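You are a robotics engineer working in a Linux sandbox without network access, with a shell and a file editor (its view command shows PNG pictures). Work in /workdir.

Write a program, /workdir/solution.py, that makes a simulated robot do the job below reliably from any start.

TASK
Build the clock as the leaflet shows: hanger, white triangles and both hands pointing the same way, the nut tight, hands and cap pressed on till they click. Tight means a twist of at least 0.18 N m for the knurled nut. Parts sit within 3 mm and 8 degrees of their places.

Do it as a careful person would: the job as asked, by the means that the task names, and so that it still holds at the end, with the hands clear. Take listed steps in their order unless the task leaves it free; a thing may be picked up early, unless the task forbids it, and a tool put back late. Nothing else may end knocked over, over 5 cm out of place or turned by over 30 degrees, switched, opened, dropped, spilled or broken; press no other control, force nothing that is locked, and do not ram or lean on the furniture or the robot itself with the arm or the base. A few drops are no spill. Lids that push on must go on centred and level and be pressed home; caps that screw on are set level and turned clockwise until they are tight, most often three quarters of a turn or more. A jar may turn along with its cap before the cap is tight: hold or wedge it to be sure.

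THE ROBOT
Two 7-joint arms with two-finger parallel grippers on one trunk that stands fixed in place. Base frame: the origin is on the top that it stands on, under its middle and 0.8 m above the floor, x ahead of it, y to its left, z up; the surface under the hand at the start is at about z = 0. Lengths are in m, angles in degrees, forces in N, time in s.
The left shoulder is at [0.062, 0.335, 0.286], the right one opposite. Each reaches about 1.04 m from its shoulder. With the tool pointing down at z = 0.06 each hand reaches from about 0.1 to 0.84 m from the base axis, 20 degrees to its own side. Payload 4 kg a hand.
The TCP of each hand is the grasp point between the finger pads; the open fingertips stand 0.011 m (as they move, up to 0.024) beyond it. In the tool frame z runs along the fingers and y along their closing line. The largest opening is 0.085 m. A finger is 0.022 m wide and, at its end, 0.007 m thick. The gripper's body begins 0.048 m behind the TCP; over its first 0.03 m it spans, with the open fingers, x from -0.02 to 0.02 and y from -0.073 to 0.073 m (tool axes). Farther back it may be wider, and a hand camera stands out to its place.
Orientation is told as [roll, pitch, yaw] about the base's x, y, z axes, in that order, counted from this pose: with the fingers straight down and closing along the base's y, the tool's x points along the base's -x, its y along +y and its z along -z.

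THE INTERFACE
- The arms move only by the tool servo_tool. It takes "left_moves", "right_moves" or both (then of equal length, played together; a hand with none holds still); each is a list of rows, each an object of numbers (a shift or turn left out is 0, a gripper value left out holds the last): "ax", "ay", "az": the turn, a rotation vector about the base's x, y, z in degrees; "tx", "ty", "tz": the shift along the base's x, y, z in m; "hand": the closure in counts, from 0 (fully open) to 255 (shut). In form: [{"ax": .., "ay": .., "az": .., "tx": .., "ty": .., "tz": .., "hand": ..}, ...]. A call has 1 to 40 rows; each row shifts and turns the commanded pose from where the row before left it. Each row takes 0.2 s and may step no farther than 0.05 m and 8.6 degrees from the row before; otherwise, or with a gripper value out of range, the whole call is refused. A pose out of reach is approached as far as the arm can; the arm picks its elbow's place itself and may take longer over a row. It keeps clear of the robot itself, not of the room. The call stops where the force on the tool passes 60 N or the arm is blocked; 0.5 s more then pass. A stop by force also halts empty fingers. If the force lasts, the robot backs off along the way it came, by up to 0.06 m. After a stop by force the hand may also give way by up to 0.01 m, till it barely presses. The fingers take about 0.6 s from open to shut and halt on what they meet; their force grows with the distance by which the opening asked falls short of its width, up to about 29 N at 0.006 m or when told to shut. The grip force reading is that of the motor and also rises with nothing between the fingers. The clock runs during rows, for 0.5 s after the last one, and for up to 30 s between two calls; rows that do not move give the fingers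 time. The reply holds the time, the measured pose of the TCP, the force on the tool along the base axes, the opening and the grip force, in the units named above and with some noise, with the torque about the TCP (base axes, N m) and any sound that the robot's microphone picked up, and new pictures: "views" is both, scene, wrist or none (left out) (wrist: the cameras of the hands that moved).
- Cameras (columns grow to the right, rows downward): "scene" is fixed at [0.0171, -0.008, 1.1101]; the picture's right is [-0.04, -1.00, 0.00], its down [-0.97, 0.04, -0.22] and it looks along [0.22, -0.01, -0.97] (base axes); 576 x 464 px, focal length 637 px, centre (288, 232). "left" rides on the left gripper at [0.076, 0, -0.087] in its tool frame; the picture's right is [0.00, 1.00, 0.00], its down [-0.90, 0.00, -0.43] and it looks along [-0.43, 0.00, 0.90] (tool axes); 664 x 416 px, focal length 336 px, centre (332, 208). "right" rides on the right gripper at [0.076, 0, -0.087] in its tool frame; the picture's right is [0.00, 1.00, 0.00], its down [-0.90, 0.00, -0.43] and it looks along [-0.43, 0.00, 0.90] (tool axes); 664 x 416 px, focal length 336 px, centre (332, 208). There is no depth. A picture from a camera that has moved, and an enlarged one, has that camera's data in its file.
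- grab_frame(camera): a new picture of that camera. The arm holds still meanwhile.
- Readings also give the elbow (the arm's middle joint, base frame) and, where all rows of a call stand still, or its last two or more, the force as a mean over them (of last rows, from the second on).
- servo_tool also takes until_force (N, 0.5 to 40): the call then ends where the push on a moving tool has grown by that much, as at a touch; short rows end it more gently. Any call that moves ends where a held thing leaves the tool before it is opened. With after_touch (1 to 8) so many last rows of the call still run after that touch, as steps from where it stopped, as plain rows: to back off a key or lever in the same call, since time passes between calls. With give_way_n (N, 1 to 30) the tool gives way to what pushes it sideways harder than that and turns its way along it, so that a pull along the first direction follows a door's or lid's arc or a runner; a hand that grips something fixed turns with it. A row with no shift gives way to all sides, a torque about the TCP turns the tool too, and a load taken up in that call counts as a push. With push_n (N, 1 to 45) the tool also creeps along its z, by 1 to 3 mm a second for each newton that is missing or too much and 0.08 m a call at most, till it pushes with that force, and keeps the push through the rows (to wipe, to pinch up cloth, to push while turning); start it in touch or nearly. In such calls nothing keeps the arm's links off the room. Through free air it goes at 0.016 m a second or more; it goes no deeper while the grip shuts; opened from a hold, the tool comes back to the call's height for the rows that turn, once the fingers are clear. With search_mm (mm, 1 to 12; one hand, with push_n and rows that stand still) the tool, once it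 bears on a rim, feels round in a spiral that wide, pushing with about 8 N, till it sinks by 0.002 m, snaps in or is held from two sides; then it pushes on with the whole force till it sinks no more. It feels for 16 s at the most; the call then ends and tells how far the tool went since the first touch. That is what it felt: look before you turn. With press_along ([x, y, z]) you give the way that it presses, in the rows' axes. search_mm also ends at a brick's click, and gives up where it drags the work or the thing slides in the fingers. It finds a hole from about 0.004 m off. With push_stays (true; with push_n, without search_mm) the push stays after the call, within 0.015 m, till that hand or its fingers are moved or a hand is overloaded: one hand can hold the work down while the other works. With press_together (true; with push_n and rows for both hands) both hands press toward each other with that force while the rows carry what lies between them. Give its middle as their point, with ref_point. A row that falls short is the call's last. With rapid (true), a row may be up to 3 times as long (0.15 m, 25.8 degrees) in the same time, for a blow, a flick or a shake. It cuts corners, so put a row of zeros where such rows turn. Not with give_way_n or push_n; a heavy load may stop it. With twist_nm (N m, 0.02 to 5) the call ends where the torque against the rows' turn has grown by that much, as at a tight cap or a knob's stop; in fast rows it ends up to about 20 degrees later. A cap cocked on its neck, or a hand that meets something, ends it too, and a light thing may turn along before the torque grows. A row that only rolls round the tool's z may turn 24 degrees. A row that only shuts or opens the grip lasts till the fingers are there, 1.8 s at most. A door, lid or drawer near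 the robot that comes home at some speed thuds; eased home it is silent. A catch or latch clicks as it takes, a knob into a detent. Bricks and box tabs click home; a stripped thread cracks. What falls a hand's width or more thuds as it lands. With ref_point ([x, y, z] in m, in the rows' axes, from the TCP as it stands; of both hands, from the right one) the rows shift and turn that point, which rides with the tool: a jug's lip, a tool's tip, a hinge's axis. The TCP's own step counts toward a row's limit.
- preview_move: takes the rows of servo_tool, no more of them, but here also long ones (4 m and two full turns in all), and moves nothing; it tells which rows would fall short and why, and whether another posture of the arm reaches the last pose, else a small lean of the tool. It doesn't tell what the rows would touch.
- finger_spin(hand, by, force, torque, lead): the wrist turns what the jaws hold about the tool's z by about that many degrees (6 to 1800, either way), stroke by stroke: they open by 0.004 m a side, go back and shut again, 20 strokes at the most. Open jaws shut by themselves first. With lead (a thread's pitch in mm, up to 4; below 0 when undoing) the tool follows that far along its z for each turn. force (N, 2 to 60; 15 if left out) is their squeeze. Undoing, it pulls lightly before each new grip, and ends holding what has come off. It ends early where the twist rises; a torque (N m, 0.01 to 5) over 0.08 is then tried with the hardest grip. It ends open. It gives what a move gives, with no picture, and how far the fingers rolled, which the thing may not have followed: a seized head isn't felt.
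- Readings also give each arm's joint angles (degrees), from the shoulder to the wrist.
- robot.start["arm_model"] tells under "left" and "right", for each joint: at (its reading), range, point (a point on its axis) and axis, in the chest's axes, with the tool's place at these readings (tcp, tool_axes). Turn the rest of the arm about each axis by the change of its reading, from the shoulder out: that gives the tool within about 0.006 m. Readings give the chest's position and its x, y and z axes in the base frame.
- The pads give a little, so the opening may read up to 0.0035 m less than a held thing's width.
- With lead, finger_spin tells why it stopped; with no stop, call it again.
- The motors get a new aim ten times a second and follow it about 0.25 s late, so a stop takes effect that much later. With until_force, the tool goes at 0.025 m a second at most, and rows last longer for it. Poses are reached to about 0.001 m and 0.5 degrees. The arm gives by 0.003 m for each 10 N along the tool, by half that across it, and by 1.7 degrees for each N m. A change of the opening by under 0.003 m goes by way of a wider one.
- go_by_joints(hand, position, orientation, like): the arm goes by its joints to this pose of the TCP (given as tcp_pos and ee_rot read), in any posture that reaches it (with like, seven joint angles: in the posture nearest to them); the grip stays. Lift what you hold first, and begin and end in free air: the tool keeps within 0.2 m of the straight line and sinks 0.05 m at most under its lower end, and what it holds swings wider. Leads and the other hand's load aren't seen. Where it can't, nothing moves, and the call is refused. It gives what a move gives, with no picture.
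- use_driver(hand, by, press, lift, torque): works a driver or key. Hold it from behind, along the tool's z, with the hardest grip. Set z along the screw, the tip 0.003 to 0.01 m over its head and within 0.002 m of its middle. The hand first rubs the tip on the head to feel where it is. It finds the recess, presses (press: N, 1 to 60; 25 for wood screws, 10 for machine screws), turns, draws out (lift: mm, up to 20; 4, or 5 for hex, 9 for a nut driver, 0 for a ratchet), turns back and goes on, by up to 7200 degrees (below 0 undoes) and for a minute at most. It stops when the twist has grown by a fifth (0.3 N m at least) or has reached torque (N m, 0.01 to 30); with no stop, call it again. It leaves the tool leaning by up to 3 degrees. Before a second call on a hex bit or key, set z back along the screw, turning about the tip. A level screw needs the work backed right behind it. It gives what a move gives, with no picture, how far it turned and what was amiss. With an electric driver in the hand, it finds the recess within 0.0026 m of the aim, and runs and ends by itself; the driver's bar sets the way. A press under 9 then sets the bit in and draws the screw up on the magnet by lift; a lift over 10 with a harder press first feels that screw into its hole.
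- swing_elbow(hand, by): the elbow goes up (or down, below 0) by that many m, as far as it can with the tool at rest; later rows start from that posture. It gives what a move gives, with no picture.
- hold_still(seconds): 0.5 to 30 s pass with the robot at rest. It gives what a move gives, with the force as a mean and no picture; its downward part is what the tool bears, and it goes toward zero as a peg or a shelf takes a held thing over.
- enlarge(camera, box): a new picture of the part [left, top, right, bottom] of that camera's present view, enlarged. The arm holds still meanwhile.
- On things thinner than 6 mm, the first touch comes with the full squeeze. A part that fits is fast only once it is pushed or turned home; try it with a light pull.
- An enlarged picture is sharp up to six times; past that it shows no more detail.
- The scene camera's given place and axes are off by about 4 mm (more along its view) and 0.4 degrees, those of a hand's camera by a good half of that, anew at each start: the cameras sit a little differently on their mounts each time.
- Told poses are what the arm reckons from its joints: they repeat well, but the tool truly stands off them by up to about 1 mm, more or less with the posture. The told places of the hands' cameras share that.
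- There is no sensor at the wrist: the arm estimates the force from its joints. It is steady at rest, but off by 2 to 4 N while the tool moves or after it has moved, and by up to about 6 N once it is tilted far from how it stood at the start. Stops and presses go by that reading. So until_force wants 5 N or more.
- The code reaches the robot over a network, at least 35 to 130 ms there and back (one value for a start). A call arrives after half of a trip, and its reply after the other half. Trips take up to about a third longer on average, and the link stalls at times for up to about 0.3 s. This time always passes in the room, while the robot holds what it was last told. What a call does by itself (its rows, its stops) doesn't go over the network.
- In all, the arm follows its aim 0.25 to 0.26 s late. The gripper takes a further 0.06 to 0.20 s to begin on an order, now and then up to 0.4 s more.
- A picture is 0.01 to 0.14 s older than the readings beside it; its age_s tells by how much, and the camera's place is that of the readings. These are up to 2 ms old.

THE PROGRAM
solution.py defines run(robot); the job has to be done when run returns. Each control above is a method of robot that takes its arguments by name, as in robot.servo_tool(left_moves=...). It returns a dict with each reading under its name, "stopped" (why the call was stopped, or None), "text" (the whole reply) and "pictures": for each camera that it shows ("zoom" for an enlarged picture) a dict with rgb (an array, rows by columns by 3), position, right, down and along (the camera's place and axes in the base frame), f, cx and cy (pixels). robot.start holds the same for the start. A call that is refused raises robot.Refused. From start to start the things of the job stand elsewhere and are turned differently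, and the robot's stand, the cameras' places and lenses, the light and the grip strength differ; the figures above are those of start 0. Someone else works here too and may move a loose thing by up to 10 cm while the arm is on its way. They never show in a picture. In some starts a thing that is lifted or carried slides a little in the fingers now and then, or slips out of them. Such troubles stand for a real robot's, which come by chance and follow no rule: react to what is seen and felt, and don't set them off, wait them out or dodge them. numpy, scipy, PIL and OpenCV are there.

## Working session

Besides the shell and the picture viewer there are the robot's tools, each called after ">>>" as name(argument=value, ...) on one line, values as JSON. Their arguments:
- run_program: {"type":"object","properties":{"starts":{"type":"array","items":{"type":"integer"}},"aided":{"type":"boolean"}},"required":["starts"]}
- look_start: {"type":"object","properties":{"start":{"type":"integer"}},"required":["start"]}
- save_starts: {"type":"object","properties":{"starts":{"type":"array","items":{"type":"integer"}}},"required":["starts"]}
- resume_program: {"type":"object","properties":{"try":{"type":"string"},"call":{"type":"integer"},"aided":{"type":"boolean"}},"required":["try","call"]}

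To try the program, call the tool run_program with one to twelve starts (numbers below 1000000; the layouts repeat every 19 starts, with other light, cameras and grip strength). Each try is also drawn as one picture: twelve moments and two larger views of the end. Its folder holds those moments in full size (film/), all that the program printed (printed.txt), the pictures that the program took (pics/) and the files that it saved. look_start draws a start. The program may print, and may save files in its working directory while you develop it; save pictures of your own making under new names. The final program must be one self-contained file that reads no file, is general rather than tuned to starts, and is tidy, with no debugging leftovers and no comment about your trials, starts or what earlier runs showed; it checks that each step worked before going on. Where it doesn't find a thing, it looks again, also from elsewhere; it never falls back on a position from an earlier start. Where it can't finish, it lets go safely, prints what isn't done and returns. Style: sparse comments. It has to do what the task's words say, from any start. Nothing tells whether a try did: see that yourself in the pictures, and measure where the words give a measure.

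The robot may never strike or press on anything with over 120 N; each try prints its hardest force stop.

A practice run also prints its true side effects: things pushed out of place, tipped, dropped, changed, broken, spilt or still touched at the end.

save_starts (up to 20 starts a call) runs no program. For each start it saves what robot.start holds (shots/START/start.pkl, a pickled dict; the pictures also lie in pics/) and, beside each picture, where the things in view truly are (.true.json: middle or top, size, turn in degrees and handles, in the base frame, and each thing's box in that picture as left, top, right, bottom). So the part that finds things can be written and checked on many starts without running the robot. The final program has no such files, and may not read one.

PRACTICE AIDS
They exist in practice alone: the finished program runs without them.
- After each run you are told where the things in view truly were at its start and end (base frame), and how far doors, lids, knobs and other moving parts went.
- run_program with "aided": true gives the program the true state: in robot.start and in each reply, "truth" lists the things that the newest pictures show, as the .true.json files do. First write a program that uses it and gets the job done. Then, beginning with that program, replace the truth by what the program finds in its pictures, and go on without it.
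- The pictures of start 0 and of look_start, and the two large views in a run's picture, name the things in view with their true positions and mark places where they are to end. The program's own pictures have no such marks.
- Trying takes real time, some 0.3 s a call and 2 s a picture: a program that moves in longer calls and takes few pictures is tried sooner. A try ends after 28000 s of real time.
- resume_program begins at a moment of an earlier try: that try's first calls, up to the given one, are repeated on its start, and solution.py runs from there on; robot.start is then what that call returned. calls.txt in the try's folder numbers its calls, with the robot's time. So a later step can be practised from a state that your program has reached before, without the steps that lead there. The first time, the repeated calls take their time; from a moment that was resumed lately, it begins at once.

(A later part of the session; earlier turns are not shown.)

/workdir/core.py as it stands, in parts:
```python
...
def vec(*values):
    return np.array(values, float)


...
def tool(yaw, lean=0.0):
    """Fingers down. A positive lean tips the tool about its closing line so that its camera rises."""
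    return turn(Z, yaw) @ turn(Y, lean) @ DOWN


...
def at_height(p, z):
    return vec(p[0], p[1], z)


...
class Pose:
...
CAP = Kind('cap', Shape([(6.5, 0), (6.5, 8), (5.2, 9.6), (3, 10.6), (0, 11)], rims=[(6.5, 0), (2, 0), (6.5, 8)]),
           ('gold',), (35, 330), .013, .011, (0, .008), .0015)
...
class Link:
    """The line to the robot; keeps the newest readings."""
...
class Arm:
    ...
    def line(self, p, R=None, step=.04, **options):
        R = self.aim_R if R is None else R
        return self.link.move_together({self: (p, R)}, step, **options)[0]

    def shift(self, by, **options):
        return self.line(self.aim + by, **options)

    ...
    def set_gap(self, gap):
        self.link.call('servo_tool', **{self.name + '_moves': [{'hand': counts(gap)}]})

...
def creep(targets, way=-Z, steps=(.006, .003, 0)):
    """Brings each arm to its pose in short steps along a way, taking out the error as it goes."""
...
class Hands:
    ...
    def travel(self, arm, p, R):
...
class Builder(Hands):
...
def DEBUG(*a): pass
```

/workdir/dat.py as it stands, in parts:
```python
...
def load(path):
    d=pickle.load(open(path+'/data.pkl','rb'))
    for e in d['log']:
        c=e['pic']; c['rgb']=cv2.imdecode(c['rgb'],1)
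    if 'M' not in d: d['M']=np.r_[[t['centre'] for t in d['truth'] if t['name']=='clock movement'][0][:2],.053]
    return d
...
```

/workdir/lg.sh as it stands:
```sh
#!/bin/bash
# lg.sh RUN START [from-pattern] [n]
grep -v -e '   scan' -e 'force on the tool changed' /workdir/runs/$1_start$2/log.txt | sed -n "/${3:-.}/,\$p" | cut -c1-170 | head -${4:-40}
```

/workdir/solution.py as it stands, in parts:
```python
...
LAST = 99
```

View /workdir/v/m.png

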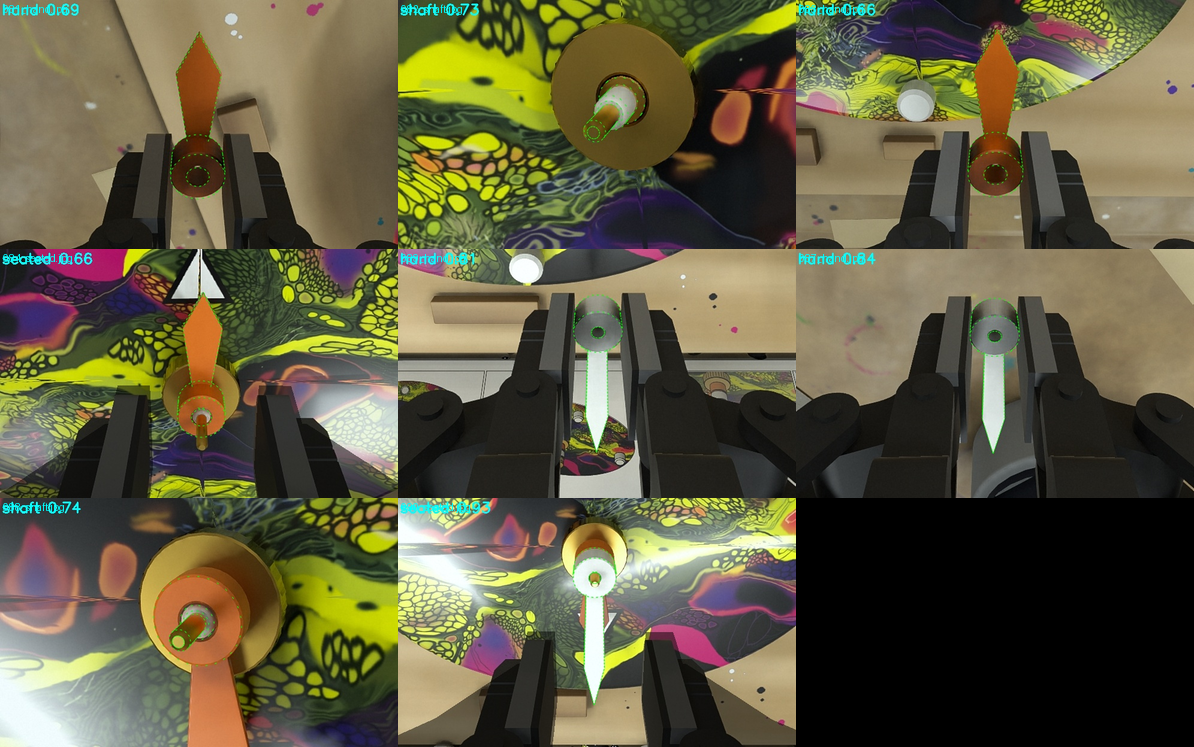

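```bash
cd /workdir; ./lg.sh 024 5 'DONE knurled' 100 | cut -c1-150
```

```text
DONE knurled nut 491.1 933 cpu 37
  face [ 0.3347 -0.0601  0.0592] yaw -0.05 s0.91
  holder left 33
   nut [ 0.3344 -0.0616  0.0706] s0.76
   spin ['fingers rolled: 920.0\nstrokes: 6'] [ 0.3361 -0.0602  0.0947] 180 []
   spin ['fingers rolled: 900.0\nstrokes: 6'] [ 0.3356 -0.0598  0.0933] 180 []
   stop finger_spin the twist at the wrist rose to the torque asked for
   spin ['fingers rolled: 126.0\nstrokes: 3\nstopped: the twist at the wrist rose to the torque asked for'] [ 0.3355 -0.0603  0.0932] -99 []
   nut [ 0.3355 -0.0598  0.0652] s0.69
  face [ 0.3348 -0.0618  0.0591] yaw -1.35 s0.91
DONE tightening the nut 689.5 1780 cpu 38
  grasp stud right cost 0.2 direct True slant 0 yaw -30 open 0.027 p [ 0.425  -0.1536  0.0404]
   spot stud [ 0.4257 -0.1547  0.009 ] s0.96 t0
  grasp stud right cost 0.2 direct True slant 0 yaw -30 open 0.027 p [ 0.4257 -0.1547  0.0404]
   spot stud [ 0.4259 -0.1552  0.009 ] s0.95 t0
   gripped gap 0.0136 force 36.2 at [-0.      0.0005  0.0005]
   hand stud was [ 0.2  0.  31.9] steady [-0.6  0.5 31.7] s0.63 free [-0.2  0.5 31.7] s0.67 turn 1.9 gap 0.0136
   hole right [ 0.36 -0.43  0.  ] s0.86 [-0.03  0.    0.  ] s0.66
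   hand stud was [-0.6  0.5 31.7] steady [-0.5  0.4 31.6] s0.67 free [-0.3  0.5 31.8] s0.73 turn 1.8 gap 0.0136
   stir True from [0.14 0.05] at -3.3 F [-1.  -0.6  0.1] gap 0.0136
   insert (0, 0) short -0.8 rise 0.0 off [0.84 0.05] F [ 1.5 -0.1  3.8] gap 0.0136 []
  seated stud off [ 0.7 -0.7  0. ] yaw -0.0 tilt 0.0 [0.85 0.19 0.23 0.12 0.12]
DONE stud 1 724.8 1847 cpu 39
  grasp stud left cost 1.2 direct True slant 0 yaw 70 open 0.027 p [ 0.1555 -0.2137  0.0314]
   spot stud [ 0.1556 -0.2143 -0.    ] s0.96 t0
  grasp stud left cost 0.5 direct True slant 0 yaw 70 open 0.027 p [ 0.1556 -0.2143  0.0314]
   spot stud [ 0.1554 -0.2143 -0.    ] s0.88 t0
   gripped gap 0.0136 force 29.4 at [ 0.0005 -0.001   0.0004]
   hand stud was [ 0.8 -0.  31.8] steady [ 0.4  0.1 32.1] s0.74 free [ 0.5  0.  32.2] s0.76 turn 0.6 gap 0.0136
   hole left [-1.33  0.32 -0.  ] s0.84 [-0.   -0.07  0.  ] s0.56
   hand stud was [ 0.4  0.1 32.1] steady [ 0.5  0.1 32.1] s0.77 free [ 0.5  0.  32.1] s0.77 turn 0.1 gap 0.0136
   stir True from [ 0.15 -0.51] at -3.6 F [0.1 0.1 0.3] gap 0.0136
   insert (0, 0) short -1.5 rise 0.0 off [ 0.05 -0.91] F [-0.2  0.   4.6] gap 0.0136 []
  seated stud off [-0.5  0.8 -0. ] yaw -0.0 tilt 0.0 [0.17 0.21 0.19 0.1  0.16]
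  grasp stud left cost 0.4 direct True slant 0 yaw 30 open 0.027 p [ 0.1585 -0.2473  0.0314]
   spot stud [ 0.1576 -0.2483 -0.    ] s0.90 t0
  grasp stud left cost 0.4 direct True slant 0 yaw 30 open 0.027 p [ 0.1576 -0.2483  0.0314]
   spot stud [ 0.1575 -0.2486  0.    ] s0.91 t0
   gripped gap 0.0141 force 30.3 at [ 0.0002 -0.0002  0.0005]
   hand stud was [ 0.  -0.  31.9] steady [ 0.3  0.  32.3] s0.68 free [ 0.4  0.  32.6] s0.72 turn 1.3 gap 0.0141
   hole left [-0.86  0.26 -0.  ] s0.82 [ 0.05 -0.12  0.  ] s0.56
   hand stud was [ 0.3  0.  32.3] steady [ 0.3  0.  32.4] s0.74 free [ 0.4  0.  32.6] s0.77 turn 1.2 gap 0.0141
   stir True from [-0.14 -0.19] at -3.0 F [ 0.6 -1.  -0.4] gap 0.0141
   insert (0, 0) short -1.3 rise 0.0 off [-0.44 -0.89] F [ 0.3 -1.   3.7] gap 0.0141 []
  seated stud off [ 0.3  0.8 -0. ] yaw 0.0 tilt 0.0 [0.88 0.19 0.27 0.13 0.09]
DONE stud 2 806.0 1987 cpu 44
  grasp stud left cost 0.2 direct True slant 0 yaw 80 open 0.027 p [0.2542 0.0792 0.0398]
   spot stud [0.254  0.0788 0.009 ] s0.93 t0
  grasp stud left cost 0.1 direct True slant 0 yaw 80 open 0.027 p [0.254  0.0788 0.0404]
   spot stud [0.254  0.0787 0.009 ] s0.88 t0
   gripped gap 0.0141 force 29.7 at [ 0.0005 -0.0008  0.0003]
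   hand stud was [ 0.8  0.  31.7] steady [ 0.7 -0.  32.3] s0.76 free [ 0.7 -0.  32.6] s0.77 turn 1.3 gap 0.0141
   hole left [-0.37  0.3   0.  ] s0.81 [-0.   -0.02  0.  ] s0.64
   hand stud was [ 0.7 -0.  32.3] steady [ 0.6 -0.  32.4] s0.78 free [ 0.7 -0.  32.6] s0.80 turn 1.2 gap 0.0141
   stir True from [0.28 0.05] at -2.6 F [-0.9 -1.1  0. ] gap 0.0141
   insert (0, 0) short -0.9 rise 0.0 off [-0.02 -0.85] F [-0.7  0.5  5.1] gap 0.0141 []
  seated stud off [0.2 0.1 0. ] yaw -0.0 tilt 0.0 [0.86 0.14 0.26 0.18 0.12]
DONE stud 3 841.4 2055 cpu 45
  grasp stud right cost 12.3 direct False slant 60 yaw -60 open 0.027 p [ 0.3326 -0.1443  0.0876]
   spot stud [ 0.3281 -0.1348  0.0811] s0.87 t180
  grasp stud right cost 12.1 direct False slant 60 yaw -60 open 0.027 p [ 0.3342 -0.1452  0.0876]
   spot stud [ 0.3878 -0.2414  0.0822] s0.00 t178
  grasp stud right cost 12.1 direct False slant 60 yaw -60 open 0.027 p [ 0.3342 -0.1452  0.0876]
   spot stud [ 0.3285 -0.135   0.0811] s0.87 t180
  grasp stud right cost 12.1 direct False slant 60 yaw -60 open 0.027 p [ 0.3345 -0.1455  0.0876]
   spot stud [ 0.377  -0.2226  0.0828] s0.00 t178
  grasp stud right cost 12.1 direct False slant 60 yaw -60 open 0.027 p [ 0.3345 -0.1455  0.0876]
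   spot stud [ 0.3277 -0.1341  0.0812] s0.86 t180
  grasp stud right cost 12.1 direct False slant 60 yaw -60 open 0.027 p [ 0.3337 -0.1446  0.0877]
   spot stud [ 0.3851 -0.2365  0.0825] s0.00 t177
  grasp stud right cost 12.1 direct False slant 60 yaw -60 open 0.027 p [ 0.3337 -0.1446  0.0877]
   spot stud [ 0.3276 -0.1337  0.0812] s0.87 t180
  grasp stud right cost 12.1 direct False slant 60 yaw -60 open 0.027 p [ 0.3336 -0.1442  0.0877]
   spot stud [ 0.3802 -0.2298  0.083 ] s0.00 t177
  grasp stud right cost 12.1 direct False slant 60 yaw -60 open 0.027 p [ 0.3336 -0.1442  0.0877]
   spot stud [ 0.3278 -0.1339  0.0812] s0.84 t180
  grasp stud right cost 12.1 direct False slant 60 yaw -60 open 0.027 p [ 0.3338 -0.1444  0.0877]
   spot stud [ 0.3808 -0.2294  0.0827] s0.00 t175
  grasp stud right cost 12.1 direct False slant 60 yaw -60 open 0.027 p [ 0.3338 -0.1444  0.0877]
   spot stud [ 0.3286 -0.1355  0.0811] s0.88 t180
  grasp stud right cost 12.1 direct False slant 60 yaw -60 open 0.027 p [ 0.3346 -0.146   0.0876]
   spot stud [ 0.3828 -0.2322  0.0828] s0.00 t175
  grasp stud right cost 12.1 direct False slant 60 yaw -60 open 0.027 p [ 0.3346 -0.146   0.0876]
   spot stud [ 0.3284 -0.1347  0.0811] s0.89 t180
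  grasp stud right cost 12.1 direct False slant 60 yaw -60 open 0.027 p [ 0.3345 -0.1451  0.0876]
   spot stud [ 0.3839 -0.235   0.0825] s0.00 t176
  grasp stud right cost 12.1 direct False slant 60 yaw -60 open 0.027 p [ 0.3345 -0.1451  0.0876]
   spot stud [ 0.3279 -0.1338  0.0812] s0.88 t180
  grasp stud right cost 12.1 direct False slant 60 yaw -60 open 0.027 p [ 0.3339 -0.1443  0.0877]
   spot stud [ 0.3833 -0.2326  0.0829] s0.00 t174
  grasp stud right cost 12.1 direct False slant 60 yaw -70 open 0.027 p [ 0.332  -0.1451  0.0877]
   spot stud [ 0.3279 -0.1339  0.0812] s0.88 t180
  grasp stud right cost 12.1 direct False slant 60 yaw -70 open 0.027 p [ 0.332  -0.1453  0.0877]
   spot stud [ 0.3704 -0.2562  0.0818] s0.00 t176
  grasp stud right cost 12.1 direct False slant 60 yaw -70 open 0.027 p [ 0.332  -0.1453  0.0877]
   spot stud [ 0.3284 -0.1355  0.0811] s0.85 t180
  grasp stud right cost 12.1 direct False slant 60 yaw -70 open 0.027 p [ 0.3325 -0.1468  0.0876]
   spot stud [ 0.3686 -0.2513  0.0833] s0.00 t177
  grasp stud right cost 12.1 direct False slant 60 yaw -70 open 0.027 p [ 0.3325 -0.1468  0.0876]
   spot stud [ 0.3284 -0.1353  0.0811] s0.87 t180
```

```bash
cd /workdir
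cat > build.sh <<'E'
#!/bin/bash
# build.sh dev [LAST] | final     (dev appends hook.py)
cd /workdir; cat src/*.py > core.py; echo "def DEBUG(*a): pass" >> core.py
if [ "$1" = final ]; then cat src/*.py | grep -v '#dbg$' > solution.py
else (cat src/*.py devtail.py; echo "LAST = ${2:-99}"; cat hook.py) > solution.py; fi
python -c "import ast;ast.parse(open('solution.py').read())"; wc -l solution.py
E
cat > hook.py <<'E'
_call = Link.call; _tr = [False]
def call(self, name, **a):
    if _tr[0] and name == 'servo_tool': a['views'] = 'both'
    r = _call(self, name, **a)
    if _tr[0] and name == 'servo_tool':
        n = 'left' if 'left_moves' in a else 'right'
        rows = a[n + '_moves']
        print('   T', r['clock'], len(rows), 'dz', round(1e3 * sum(x.get('tz', 0) for x in rows), 1), np.array(r[n + '_tcp_pos']), r[n + '_ft_force'], r[n + '_finger_gap'], re.findall(r'heard: ([^;\n]*)', r['text']))
        t = r.get('truth'); 
        if _tr[0] == 1: print(str(t)[:1500]); _tr[0] = 2
        pickle.dump(t, open(f"truth_{r['clock']}.pkl", 'wb'))
    return r
Link.call = call
_ins = Builder.insert
def insert(self, *a):
    _tr[0] = 1
    try: return _ins(self, *a)
    finally: _tr[0] = False
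Builder.insert = insert
E
./build.sh dev 14; grep -n ' 724.8 \| 919.0 ' runs/024_start5/calls.txt runs/024_start10/calls.txt; ./lg.sh 024 6 'DONE steel' 30; ./lg.sh 024 12 'DONE finding' 24
```

```text
1908 solution.py
runs/024_start5/calls.txt:337:337 724.8 s hold_still
runs/024_start10/calls.txt:492:492 919.0 s hold_still
DONE steel washer 362.8 678 cpu 41
Traceback (most recent call last):
  File "solution.py", line 1881, in run
    try: step()
         ~~~~^^
  File "solution.py", line 1417, in <lambda>
    ('knurled nut', lambda: self.stack(NUT, .074, BUSH_TOP)),
                            ~~~~~~~~~~^^^^^^^^^^^^^^^^^^^^^
  File "solution.py", line 1510, in stack
    self.install(kind, self.bench.seat(seat), entry, sight)
    ~~~~~~~~~~~~^^^^^^^^^^^^^^^^^^^^^^^^^^^^^^^^^^^^^^^^^^^
  File "solution.py", line 1530, in install
    arm, held = self.fetch(kind, goal)
                ~~~~~~~~~~^^^^^^^^^^^^
  File "solution.py", line 1390, in fetch
    if taken := self.pick(part, goal):
                ~~~~~~~~~^^^^^^^^^^^^
  File "solution.py", line 1282, in pick
    return self.make_room(part)
           ~~~~~~~~~~~~~~^^^^^^
  File "solution.py", line 1346, in make_room
    raise Failed(f'the {part.kind.name} lies where no hand can take it')
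<run_path>.Failed: the knurled nut lies where no hand can take it

DONE finding the parts 87.0 145 cpu 8
  grasp hanger right cost 0.7 direct True slant 0 yaw -90 open 0.037 p [ 0.4529 -0.1151  0.0385]
   spot hanger [ 0.4522 -0.1173  0.017 ] s0.98 t0
  grasp hanger right cost 0.3 direct True slant 0 yaw -90 open 0.037 p [ 0.4522 -0.1133  0.0385]
   spot hanger [ 0.4523 -0.117   0.017 ] s0.96 t0
   gripped gap 0.0241 force 32.2 at [ 0.0007 -0.0005 -0.    ]
   bore [ 4.5 -0.3 21.1] s0.88
   hand hanger was [ 3.5  0.  21.5] steady [ 4.6 -0.1 21.1] s0.77 free [ 4.3 -0.2 21.6] s0.77 turn 0.3 gap 0.0241
   shaft [-0.19  0.43 -0.01] yaw -0.26 s0.81
   bore [ 2.3 -0.6 24.3] s0.88
   hand hanger was [ 4.5 -0.3 21.1] steady [ 5.1 -0.  20.8] s0.76 free [ 2.8 -0.4 24.3] s0.84 turn 1.8 gap 0.0241
   stir False from [0.1  0.02] at -2.7 F [ 2.5 -0.4  2.6] gap 0.0241
   insert (0, 0) short 21.8 rise 0.0 off [0.4  0.02] F [2.4 0.3 1.5] gap 0.0241 []
   bore [ 1.8 -0.5 25.1] s0.64
   hand hanger was [ 2.3 -0.6 24.3] steady [ 1.8 -0.4 25.1] s0.87 free [ 2.2 -0.4 24.4] s0.91 turn 0.6 gap 0.0241
   stir False from [0.86 0.62] at 6.4 F [ 1.7 -0.6  1.1] gap 0.0241
   insert (1, 0) short 30.7 rise 0.0 off [1.16 0.92] F [ 0.  -0.4  1.1] gap 0.0241 []
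   bore [ 1.7 -0.6 24.8] s0.65
   hand hanger was [ 1.8 -0.5 25.1] steady [ 1.7 -0.5 24.8] s0.81 free [ 2.1 -0.5 24.1] s0.88 turn 0.6 gap 0.0241
   stir False from [0.18 0.17] at -3.6 F [ 0.3 -1.4  2.3] gap 0.0241
   insert (-1, 0) short 20.7 rise 0.0 off [-0.02  0.27] F [ 0.1 -1.5  0.4] gap 0.0241 []
   bore [ 1.8 -0.4 24.7] s0.67
   hand hanger was [ 1.7 -0.6 24.8] steady [ 1.8 -0.5 24.7] s0.85 free [ 2.1 -0.5 24.1] s0.90 turn 0.7 gap 0.0241
   stir False from [-0.03  0.73] at 5.6 F [ 0.7 -2.8  1. ] gap 0.0241
```

>>> resume_program(try="024_start10", call=492, aided=true)

```text
start 10: the program ran to its end; ended at 969 s after 31 calls; force stops 0; side effects: none; picture: runs/025_start10/film.png
truly, at the start (base frame, m): clock hanger middle [0.453, 0.005, 0.018], turned 0.0 degrees; rubber washer middle [0.217, 0.12, 0.019], turned -90.0 degrees; poured clock face middle [0.4, 0.24, 0.062], turned -90.0 degrees; steel washer middle [0.217, 0.055, 0.018], turned -90.0 degrees; hour stud middle [0.262, -0.184, 0.008], turned -5.0 degrees; hour stud middle [0.417, -0.11, 0.017], turned -33.0 degrees; hour stud middle [0.3, -0.066, 0.017], turned 49.0 degrees; hour stud middle [0.185, -0.129, 0.017], turned 63.0 degrees; knurled nut middle [0.112, -0.009, 0.005], turned 59.0 degrees; hour hand middle [0.213, 0.181, 0.014], turned -18.0 degrees; minute hand middle [0.061, 0.132, 0.005], turned 141.0 degrees; centre cap middle [0.474, 0.099, 0.015], turned -52.0 degrees; clock leaflet middle [0.595, 0.1, 0.133], turned -90.0 degrees; clock movement middle [0.335, 0.04, 0.07], turned -90.0 degrees; clock kit board middle [0.335, 0.09, 0.03], turned -90.0 degrees; cup of magenta paint middle [0.416, -0.222, 0.024], turned -90.0 degrees
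truly, at the end (base frame, m): clock hanger middle [0.357, 0.041, 0.054], turned -90.0 degrees; poured clock face middle [0.334, 0.042, 0.062], turned -89.0 degrees; hour stud middle [0.332, 0.13, 0.067], turned 10.0 degrees; hour stud middle [0.392, 0.043, 0.067], turned -19.0 degrees; hour stud middle [0.336, -0.046, 0.067], turned 89.0 degrees; hour stud middle [0.276, 0.041, 0.067], turned 98.0 degrees; knurled nut middle [0.334, 0.041, 0.071], turned 69.0 degrees; hour hand middle [0.349, 0.041, 0.082], turned -90.0 degrees; minute hand middle [0.36, 0.041, 0.093], turned -90.0 degrees; centre cap middle [0.474, 0.1, 0.015], turned -52.0 degrees; wet coaster middle [0.295, 0.555, 0.063], turned 110.0 degrees; kitchen scale tare button middle [0.204, -0.575, 0.019], slid to -0.0 (shut 0.0, open 0.002); yoghurt pot middle [0.295, 0.555, 0.03], turned 30.0 degrees; kitchen scale middle [0.29, -0.52, 0.009], turned -90.0 degrees; cup of black paint middle [0.235, -0.345, 0.043], turned -90.0 degrees; cup of purple paint middle [0.345, -0.33, 0.024], turned -159.0 degrees
truly, parts that move: blower switch slides from 0 (shut) to 9 (open) mm: 0 at the start, 0 to 0 on the way, 0 at the end; kitchen scale tare button slides from 0 (shut) to 2 (open) mm: -0 at the start, -0 to -0 on the way, -0 at the end
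resumed /workdir/runs/024_start10/state_13_919.0.pkl
all done 961.4 88
```

```bash
cd /workdir; cat runs/025_start10/log.txt | cut -c1-700; ls runs/025_start10
```

```text
  grasp minute hand right cost 0.4 direct True slant 0 yaw 51 open 0.028 p [0.0778 0.1536 0.0269]
   spot minute hand [0.0777 0.153  0.    ] s0.96 t0
  grasp minute hand right cost 0.3 direct True slant 0 yaw 51 open 0.028 p [0.0777 0.153  0.0269]
   spot minute hand [0.0776 0.1528 0.    ] s0.91 t0
   gripped gap 0.0148 force 19.4 at [0.0001 0.     0.0002]
   hand minute hand was [ 0.2  0.  27.1] steady [-1.1 -0.5 27. ] s0.80 free [-1.5 -0.5 27.5] s0.83 turn 0.5 gap 0.0148
   shaft [0.11 0.32 0.  ] yaw 0.17 s0.75
   hand minute hand was [-1.1 -0.5 27. ] steady [-1.2 -0.5 27.1] s0.77 free [-2.  -0.6 28.4] s0.85 turn 1.2 gap 0.0148
   T 943.7 3 dz 0.0 [0.3319 0.0418 0.1448] [0.6, -0.3, -1.4] 0.0148 []
[{'name': 'clock hanger', 'centre': [0.357, 0.041, 0.054], 'size': [0.024, 0.07, 0.002], 'yaw': -90.0, 'tilt': 0, 'foot_top_z': [0.053, 0.055]}, {'name': 'poured clock face', 'centre': [0.334, 0.042, 0.062], 'size': [0.21, 0.144, 0.006], 'yaw': -89.0, 'tilt': 0, 'foot_top_z': [0.059, 0.065]}, {'name': 'hour stud', 'centre': [0.333, 0.13, 0.067], 'size': [0.014, 0.014, 0.016], 'yaw': 10.0, 'tilt': 0, 'foot_top_z': [0.059, 0.075]}, {'name': 'hour stud', 'centre': [0.392, 0.042, 0.067], 'size': [0.014, 0.014, 0.016], 'yaw': -19.0, 'tilt': 0, 'foot_top_z': [0.059, 0.075]}, {'name': 'hour stud', 'centre': [0.336, -0.046, 0.067], 'size': [0.014, 0.014, 0.016], 'yaw': 89.0, 'tilt': 0, 'foot_top_z':
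   T 944.7 2 dz -5.8 [0.332  0.0421 0.1382] [1.0, -0.5, -0.3] 0.0148 []
   T 945.7 2 dz -2.5 [0.3332 0.0421 0.1361] [0.7, -0.2, -1.8] 0.0148 []
   T 946.7 2 dz -3.1 [0.3322 0.0417 0.1328] [-0.5, -0.7, -1.1] 0.0148 []
   T 952.1 24 dz -4.5 [0.3325 0.0409 0.1281] [0.5, 1.3, -0.2] 0.0148 []
   stir True from [ 0.03 -0.31] at -3.3 F [ 0.5  1.3 -0.2] gap 0.0148
   stop servo_tool stopped in row 7 (right hand): the force on the tool changed by as much as was asked; the commanded pose now l
   T 954.7 7 dz -13.9 [0.333 0.041 0.115] [3.1, -0.9, -0.1] 0.0148 ['snap']
   insert (0, 0) short -2.4 rise 0.0 off [ 0.83 -1.01] F [ 3.1 -0.9 -0.1] gap 0.0148 ['snap']
   T 955.7 2 dz 0.8 [0.3326 0.0412 0.1154] [2.2, -0.4, -2.3] 0.0148 []
   T 956.7 1 dz 0.0 [0.3316 0.0417 0.1155] [0.2, 0.6, -2.0] 0.0241 []
   T 958.0 3 dz 12.0 [0.3321 0.042  0.1275] [-0.1, 0.5, -0.7] 0.0241 []
   T 959.0 2 dz 22.2 [0.3315 0.0418 0.1499] [1.9, 0.3, -0.3] 0.0241 []
  seated minute hand off [-1.   0.2 -0.1] yaw 0.0 tilt 0.1 [0.85 0.44 0.42 0.3  0.27]
DONE minute hand 961.4 88 cpu 4
calls.txt
dbg
film
film.png
log.txt
pics
printed.txt
solution.py
state_14_961.4.pkl
truth_943.7.pkl
truth_944.7.pkl
truth_945.7.pkl
truth_946.7.pkl
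truth_952.1.pkl
truth_954.7.pkl
truth_955.7.pkl
truth_956.7.pkl
truth_958.0.pkl
truth_959.0.pkl
```

```bash
cd /workdir; cat > tr.py <<'E'
import sys,glob,pickle
for f in sorted(glob.glob(f'runs/{sys.argv[1]}/truth_*.pkl'),key=lambda f:float(f.split('truth_')[1][:-4])):
    t=pickle.load(open(f,'rb')) or []
    print(f.split('truth_')[1][:-4],' | '.join(f"{x['name'].split()[-1][:4]} {' '.join(str(round(v*1e3)) for v in x['centre'])} t{x.get('tilt')}" for x in t if any(k in x['name'] for k in sys.argv[2:])))
E
python tr.py 025_start10 stud face minute hanger movement
```

```text
943.7 hang 357 41 54 t0 | face 334 42 62 t0 | stud 333 130 67 t0 | stud 392 42 67 t0 | stud 336 -46 67 t0 | stud 276 41 67 t0 | hand 359 42 122 t1 | move 334 41 70 t0
944.7 hang 357 41 54 t0 | face 334 42 62 t0 | stud 333 130 67 t0 | stud 392 42 67 t0 | stud 336 -46 67 t0 | stud 276 41 67 t0 | hand 359 43 116 t1 | move 334 41 70 t0
945.7 hang 357 41 54 t0 | face 334 42 62 t0 | stud 333 130 67 t0 | stud 392 42 67 t0 | stud 336 -46 67 t0 | stud 276 41 67 t0 | hand 360 42 114 t1 | move 334 41 70 t0
946.7 hang 357 41 54 t0 | face 334 42 62 t0 | stud 333 130 67 t0 | stud 392 42 67 t0 | stud 336 -46 67 t0 | stud 276 41 67 t0 | hand 359 42 111 t1 | move 334 41 70 t0
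952.1 hang 357 41 54 t0 | face 334 42 62 t0 | stud 332 130 67 t0 | stud 392 43 67 t0 | stud 336 -46 67 t0 | stud 276 41 67 t0 | hand 359 42 106 t1 | move 334 41 70 t0
954.7 hang 356 41 54 t0 | face 334 42 62 t0 | stud 332 130 67 t0 | stud 392 43 67 t0 | stud 336 -46 68 t0 | stud 276 41 67 t0 | hand 360 41 93 t1 | move 334 41 70 t0
955.7 hang 356 41 55 t1 | face 334 42 62 t1 | stud 332 130 67 t1 | stud 392 43 68 t1 | stud 336 -46 68 t1 | stud 276 41 67 t1 | hand 360 42 93 t1 | move 334 41 70 t1
956.7 hang 357 41 54 t0 | face 334 42 62 t0 | stud 332 130 67 t0 | stud 392 43 67 t0 | stud 336 -46 67 t0 | stud 276 41 67 t0 | hand 360 41 93 t0 | move 334 41 70 t0
958.0 hang 357 41 54 t0 | face 334 42 62 t0 | stud 332 130 67 t0 | stud 392 43 67 t0 | stud 336 -46 67 t0 | stud 276 41 67 t0 | hand 360 41 93 t0 | move 334 41 70 t0
959.0 hang 357 41 54 t0 | face 334 42 62 t0 | stud 332 130 67 t0 | stud 392 43 67 t0 | stud 336 -46 67 t0 | stud 276 41 67 t0 | hand 360 41 93 t0 | move 334 41 70 t0
```

```bash
cd /workdir; cat > hook.py <<'E'
def tell(b, arm, tag):
    r = b.link.call('servo_tool', views='both', **{arm.name + '_moves': [{}]})
    t = r['truth']
    print(tag, arm.force, ' | '.join(f"{x['name'].split()[-1][:4]} {' '.join(str(round(v*1e3)) for v in x['centre'])} t{x.get('tilt')}" for x in t if any(k in x['name'] for k in ('stud', 'face'))), b.link.sounds[2:])
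def exp(b):
    arm = b.arms[1]
    R = arm.aim_R
    for nm, p, moves in (('hub', vec(.3335, .041, .092 + .0239), [(0,0,-1.5),(0,0,-3),(2,0,-2),(-2,0,-2),(0,2,-2),(0,0,1),(0,0,2.5),(3.5,-2,-2)]),
                     ('stud2', vec(.3355, -.046, .0665 + .0239), [(0,0,-1),(0,0,-2),(0,-1,-2),(0,0,-3.5),(1.5,1,-3)])):
        arm.line(at_height(arm.aim, .15)); arm.line(at_height(p, .15)); creep({arm: Pose(p, R)}, steps=(.01, .003, 0))
        for m in moves:
            arm.set_gap(.008); arm.shift(vec(*m) / 1000, step=.001); tell(b, arm, f'{nm} {m} held')
            arm.set_gap(.024); tell(b, arm, '      free'); arm.line(p)
_steps = Builder.steps
Builder.steps = lambda self: _steps(self)[:14] + [('exp', lambda: exp(self))]
E
./build.sh dev 15
```

```text
1904 solution.py
```

>>> resume_program(try="024_start10", call=492, aided=true)

```text
start 10: the program ran to its end; ended at 1069 s after 120 calls; force stops 0; side effects: none; picture: runs/026_start10/film.png
truly, at the start (base frame, m): clock hanger middle [0.453, 0.005, 0.018], turned 0.0 degrees; rubber washer middle [0.217, 0.12, 0.019], turned -90.0 degrees; poured clock face middle [0.4, 0.24, 0.062], turned -90.0 degrees; steel washer middle [0.217, 0.055, 0.018], turned -90.0 degrees; hour stud middle [0.262, -0.184, 0.008], turned -5.0 degrees; hour stud middle [0.417, -0.11, 0.017], turned -33.0 degrees; hour stud middle [0.3, -0.066, 0.017], turned 49.0 degrees; hour stud middle [0.185, -0.129, 0.017], turned 63.0 degrees; knurled nut middle [0.112, -0.009, 0.005], turned 59.0 degrees; hour hand middle [0.213, 0.181, 0.014], turned -18.0 degrees; minute hand middle [0.061, 0.132, 0.005], turned 141.0 degrees; centre cap middle [0.474, 0.099, 0.015], turned -52.0 degrees; clock leaflet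 middle [0.595, 0.1, 0.133], turned -90.0 degrees; clock movement middle [0.335, 0.04, 0.07], turned -90.0 degrees; clock kit board middle [0.335, 0.09, 0.03], turned -90.0 degrees; cup of magenta paint middle [0.416, -0.222, 0.024], turned -90.0 degrees
truly, at the end (base frame, m): poured clock face middle [0.335, 0.042, 0.062], turned -88.0 degrees; hour stud middle [0.336, 0.135, 0.071], turned 161.0 degrees; hour stud middle [0.494, 0.056, 0.013], turned 4.0 degrees; hour stud middle [0.402, -0.202, 0.007], turned 174.0 degrees; hour stud middle [0.084, -0.048, 0.008], turned 159.0 degrees; knurled nut middle [0.335, 0.041, 0.071], turned 69.0 degrees; hour hand middle [0.35, 0.041, 0.082], turned -90.0 degrees; minute hand middle [0.361, 0.041, 0.093], turned -90.0 degrees; centre cap middle [0.474, 0.1, 0.015], turned -52.0 degrees; wet coaster middle [0.295, 0.555, 0.063], turned 110.0 degrees; wet coaster middle [0.285, 0.685, 0.063], turned 70.0 degrees; kitchen scale tare button middle [0.204, -0.575, 0.019], slid to -0.0 (shut 0.0, open 0.002); yoghurt pot middle [0.295, 0.555, 0.03], turned 30.0 degrees; kitchen scale middle [0.29, -0.52, 0.009], turned -90.0 degrees; yoghurt pot middle [0.285, 0.685, 0.03], turned 30.0 degrees; cup of black paint middle [0.235, -0.345, 0.043], turned -90.0 degrees
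truly, parts that move: blower switch slides from 0 (shut) to 9 (open) mm: 0 at the start, 0 to 0 on the way, 0 at the end; kitchen scale tare button slides from 0 (shut) to 2 (open) mm: -0 at the start, -0 to -0 on the way, -0 at the end
resumed /workdir/runs/024_start10/state_13_919.0.pkl
all done 1062.1 385
```

```bash
cd /workdir; sed -n '/stir/,$p' runs/026_start10/log.txt | cut -c1-200
```

```text
   stir True from [0.   0.17] at -2.5 F [0.2 0.3 1.5] gap 0.0148
   stop servo_tool stopped in row 8 (right hand): the force on the tool changed by as much as was asked; the commanded pose now l
   insert (0, 0) short -1.2 rise 0.0 off [ 0.6  -0.93] F [ 1.7 -1.4 -1.4] gap 0.0148 ['snap']
  seated minute hand off [-0.9  0.2 -0.1] yaw 0.2 tilt 0.1 [0.88 0.39 0.32 0.38 0.29]
DONE minute hand 961.3 83 cpu 3
hub (0, 0, -1.5) held [-0.5 -1.6  3.7] face 334 42 62 t0 | stud 332 130 67 t0 | stud 392 43 67 t0 | stud 336 -46 67 t0 | stud 84 -48 8 t180 []
      free [ 0.5 -0.4 -1.1] face 334 42 62 t0 | stud 332 130 67 t0 | stud 392 43 67 t0 | stud 336 -46 67 t0 | stud 84 -48 8 t180 []
hub (0, 0, -3) held [-0.9 -2.5  6.8] face 334 42 62 t0 | stud 333 130 67 t0 | stud 392 43 67 t0 | stud 336 -46 67 t0 | stud 84 -48 8 t180 []
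      free [-0.4 -0.9  0.4] face 334 42 62 t0 | stud 332 130 67 t0 | stud 392 43 67 t0 | stud 336 -46 67 t0 | stud 84 -48 8 t180 []
hub (2, 0, -2) held [-2.8 -1.8  4.7] face 335 42 62 t0 | stud 333 130 67 t0 | stud 393 43 67 t0 | stud 337 -46 67 t0 | stud 84 -48 8 t180 []
      free [ 0.8  0.8 -0.7] face 335 42 62 t0 | stud 333 130 67 t0 | stud 393 43 67 t0 | stud 337 -46 67 t0 | stud 84 -48 8 t180 []
hub (-2, 0, -2) held [ 3.9 -1.1  4.9] face 335 42 62 t0 | stud 333 130 67 t0 | stud 392 43 67 t0 | stud 337 -46 67 t0 | stud 84 -48 8 t180 []
      free [ 1.9 -0.3  0.5] face 334 42 62 t0 | stud 333 130 67 t0 | stud 392 43 67 t0 | stud 336 -46 67 t0 | stud 84 -48 8 t180 []
hub (0, 2, -2) held [ 0.6 -5.1  4.3] face 335 42 62 t0 | stud 333 130 67 t0 | stud 392 44 67 t0 | stud 337 -46 68 t0 | stud 84 -48 8 t180 []
      free [-0.2 -0.3 -1.1] face 334 42 62 t0 | stud 333 130 67 t0 | stud 392 44 67 t0 | stud 337 -46 67 t0 | stud 84 -48 8 t180 []
hub (0, 0, 1) held [-0.2  0.8 -1.3] face 334 42 63 t0 | stud 333 130 68 t0 | stud 392 44 69 t0 | stud 337 -46 69 t0 | stud 84 -48 8 t180 []
      free [0.9 0.5 0. ] face 335 42 62 t0 | stud 336 140 71 t45 | stud 494 56 13 t46 | stud 387 -201 7 t90 | stud 84 -48 8 t180 []
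hub (0, 0, 2.5) held [-0.1 -0.4 -2.9] face 334 42 63 t1 | stud 336 140 72 t46 | stud 494 56 13 t46 | stud 402 -202 7 t90 | stud 84 -48 8 t180 []
      free [ 0.5 -0.4 -1.5] face 334 42 62 t0 | stud 335 138 71 t45 | stud 494 56 13 t46 | stud 402 -202 7 t90 | stud 84 -48 8 t180 []
hub (3.5, -2, -2) held [-2.5  1.3  4.1] face 335 42 62 t0 | stud 336 139 72 t45 | stud 494 56 13 t45 | stud 402 -202 7 t90 | stud 84 -48 8 t180 []
      free [ 1.1  0.4 -1.2] face 335 42 62 t0 | stud 336 139 71 t45 | stud 494 56 13 t45 | stud 402 -202 7 t90 | stud 84 -48 8 t180 []
stud2 (0, 0, -1) held [ 0.4 -2.  -0.3] face 335 42 62 t0 | stud 336 139 71 t45 | stud 494 56 13 t45 | stud 402 -202 7 t90 | stud 84 -48 8 t180 []
      free [ 0.2 -1.6 -0.6] face 335 42 62 t0 | stud 336 139 71 t45 | stud 494 56 13 t45 | stud 402 -202 7 t90 | stud 84 -48 8 t180 []
stud2 (0, 0, -2) held [ 0.  -1.3  0.7] face 335 42 62 t0 | stud 335 138 71 t45 | stud 494 56 13 t45 | stud 402 -202 7 t90 | stud 84 -48 8 t180 []
      free [-0.6 -1.7 -0.4] face 335 42 62 t0 | stud 336 137 71 t45 | stud 494 56 13 t45 | stud 402 -202 7 t90 | stud 84 -48 8 t180 []
stud2 (0, -1, -2) held [-0.2 -0.2 -0.5] face 335 42 62 t0 | stud 335 137 71 t47 | stud 494 56 13 t45 | stud 402 -202 7 t90 | stud 84 -48 8 t180 []
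      free [-0.1 -0.2 -0.3] face 335 42 62 t0 | stud 335 136 71 t47 | stud 494 56 13 t45 | stud 402 -202 7 t90 | stud 84 -48 8 t180 []
stud2 (0, 0, -3.5) held [-0.5 -1.4  2.9] face 335 42 62 t1 | stud 335 135 72 t46 | stud 494 56 13 t45 | stud 402 -202 7 t90 | stud 84 -48 8 t180 []
      free [ 0.  -2.1 -1.6] face 335 42 62 t0 | stud 335 135 71 t47 | stud 494 56 13 t45 | stud 402 -202 7 t90 | stud 84 -48 8 t180 []
stud2 (1.5, 1, -3) held [0.3 0.3 2. ] face 335 42 62 t0 | stud 335 135 72 t46 | stud 494 56 13 t45 | stud 402 -202 7 t90 | stud 84 -48 8 t180 []
      free [ 0.1 -0.7  1.1] face 335 42 62 t0 | stud 335 134 72 t45 | stud 494 56 13 t45 | stud 402 -202 7 t90 | stud 84 -48 8 t180 []
DONE exp 1062.1 385 cpu 4
```

```bash
cd /workdir
cat > hook.py <<'E'
def show(t, keys):
    return ' | '.join(f"{x['name'].split()[-1][:4]} {' '.join(str(round(v*1e3)) for v in x['centre'])} t{x.get('tilt')}" for x in t if any(k in x['name'] for k in keys))
def tell(b, arm, tag):
    r = b.link.call('servo_tool', views='both', **{arm.name + '_moves': [{}]})
    print(tag, arm.force, round(arm.p[2] * 1e3, 1), show(r['truth'], ('stud', 'face')))
def exp(b):
    arm = b.arms[1]
    R = tool(90)
    for nm, p, moves in (('stud2', vec(.3355, -.046, .0665 + .0239), [(0,0,.5),(0,0,1),(0,0,1.5),(0,0,2),(0,0,3),(0,0,4),(.5,.5,2),(-.5,0,1),(0,0,-.5)]),
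                         ('stud3', vec(.276, .041, .0665 + .0239), [(0,0,1),(0,0,2),(0,0,3),(.7,0,1.5),(0,0,-.5),(0,0,-1),(0,0,-1.5),(0,0,-2.5)]),
                         ('stud2', vec(.3355, -.046, .0665 + .0239), [(0,0,-1),(0,0,-1.5),(0,0,-2)])):
        arm.line(at_height(arm.aim, .15)); b.travel(arm, at_height(p, .15), R); creep({arm: Pose(p, R)}, steps=(.01, .003, 0))
        for m in moves:
            arm.set_gap(.007); arm.shift(vec(*m) / 1000, step=.001); tell(b, arm, f'{nm} {m} held')
            arm.set_gap(.024); tell(b, arm, '      free'); arm.line(p)
    arm.line(at_height(arm.aim, .15))
_call = Link.call; _tr = [False]
def call(self, name, **a):
    if _tr[0] and name == 'servo_tool': a['views'] = 'both'
    r = _call(self, name, **a)
    if _tr[0] and name == 'servo_tool':
        n = 'left' if 'left_moves' in a else 'right'
        rows = a[n + '_moves']
        print('   T', r['clock'], len(rows), 'dz', round(1e3 * sum(x.get('tz', 0) for x in rows), 1), np.array(r[n + '_tcp_pos']), r[n + '_ft_force'], r[n + '_finger_gap'], re.findall(r'heard: ([^;\n]*)', r['text']), show(r['truth'], ('cap',)))
    return r
Link.call = call
_ins = Builder.insert
def insert(self, arm, kind, *a):
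    _tr[0] = kind is CAP
    try: return _ins(self, arm, kind, *a)
    finally: _tr[0] = False
Builder.insert = insert
_steps = Builder.steps
Builder.steps = lambda self: _steps(self)[:13] + [('exp', lambda: exp(self))] + _steps(self)[13:]
E
./build.sh dev 16
```

```text
1923 solution.py
```

>>> resume_program(try="024_start10", call=492, aided=true)

```text
start 10: the program ran to its end; ended at 1589 s after 436 calls; force stops 1, the hardest at 60 N; side effects: none; picture: runs/027_start10/film.png
truly, at the start (base frame, m): clock hanger middle [0.453, 0.005, 0.018], turned 0.0 degrees; rubber washer middle [0.217, 0.12, 0.019], turned -90.0 degrees; poured clock face middle [0.4, 0.24, 0.062], turned -90.0 degrees; steel washer middle [0.217, 0.055, 0.018], turned -90.0 degrees; hour stud middle [0.262, -0.184, 0.008], turned -5.0 degrees; hour stud middle [0.417, -0.11, 0.017], turned -33.0 degrees; hour stud middle [0.3, -0.066, 0.017], turned 49.0 degrees; hour stud middle [0.185, -0.129, 0.017], turned 63.0 degrees; knurled nut middle [0.112, -0.009, 0.005], turned 59.0 degrees; hour hand middle [0.213, 0.181, 0.014], turned -18.0 degrees; minute hand middle [0.061, 0.132, 0.005], turned 141.0 degrees; centre cap middle [0.474, 0.099, 0.015], turned -52.0 degrees; clock leaflet middle [0.595, 0.1, 0.133], turned -90.0 degrees; clock movement middle [0.335, 0.04, 0.07], turned -90.0 degrees; clock kit board middle [0.335, 0.09, 0.03], turned -90.0 degrees; cup of magenta paint middle [0.416, -0.222, 0.024], turned -90.0 degrees
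truly, at the end (base frame, m): poured clock face middle [0.216, -0.035, 0.034], turned -99.0 degrees; hour stud middle [0.255, 0.021, 0.043], turned -153.0 degrees; hour stud middle [0.396, 0.037, 0.016], turned 112.0 degrees; hour stud middle [0.439, -0.042, 0.016], turned -143.0 degrees; hour stud middle [0.159, -0.026, 0.039], turned 80.0 degrees; knurled nut middle [0.216, -0.036, 0.043], turned 59.0 degrees; hour hand middle [0.231, -0.039, 0.054], turned -101.0 degrees; minute hand middle [0.358, 0.041, 0.051], turned -90.0 degrees; centre cap middle [0.474, 0.1, 0.015], turned -52.0 degrees; wet coaster middle [0.295, 0.555, 0.063], turned 110.0 degrees; kitchen scale tare button middle [0.204, -0.575, 0.019], slid to -0.0 (shut 0.0, open 0.002); yoghurt pot middle [0.295, 0.555, 0.03], turned 30.0 degrees; kitchen scale middle [0.29, -0.52, 0.009], turned -90.0 degrees; cup of black paint middle [0.235, -0.345, 0.043], turned -90.0 degrees; cup of purple paint middle [0.345, -0.33, 0.024], turned -159.0 degrees; mini blower middle [0.463, 0.494, 0.024], turned -90.0 degrees
truly, parts that move: blower switch slides from 0 (shut) to 9 (open) mm: 0 at the start, 0 to 0 on the way, 0 at the end; kitchen scale tare button slides from 0 (shut) to 2 (open) mm: -0 at the start, -0 to -0 on the way, -0 at the end
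resumed /workdir/runs/024_start10/state_13_919.0.pkl
FAILED minute hand Failed('the minute hand lies where no hand can take it')
```

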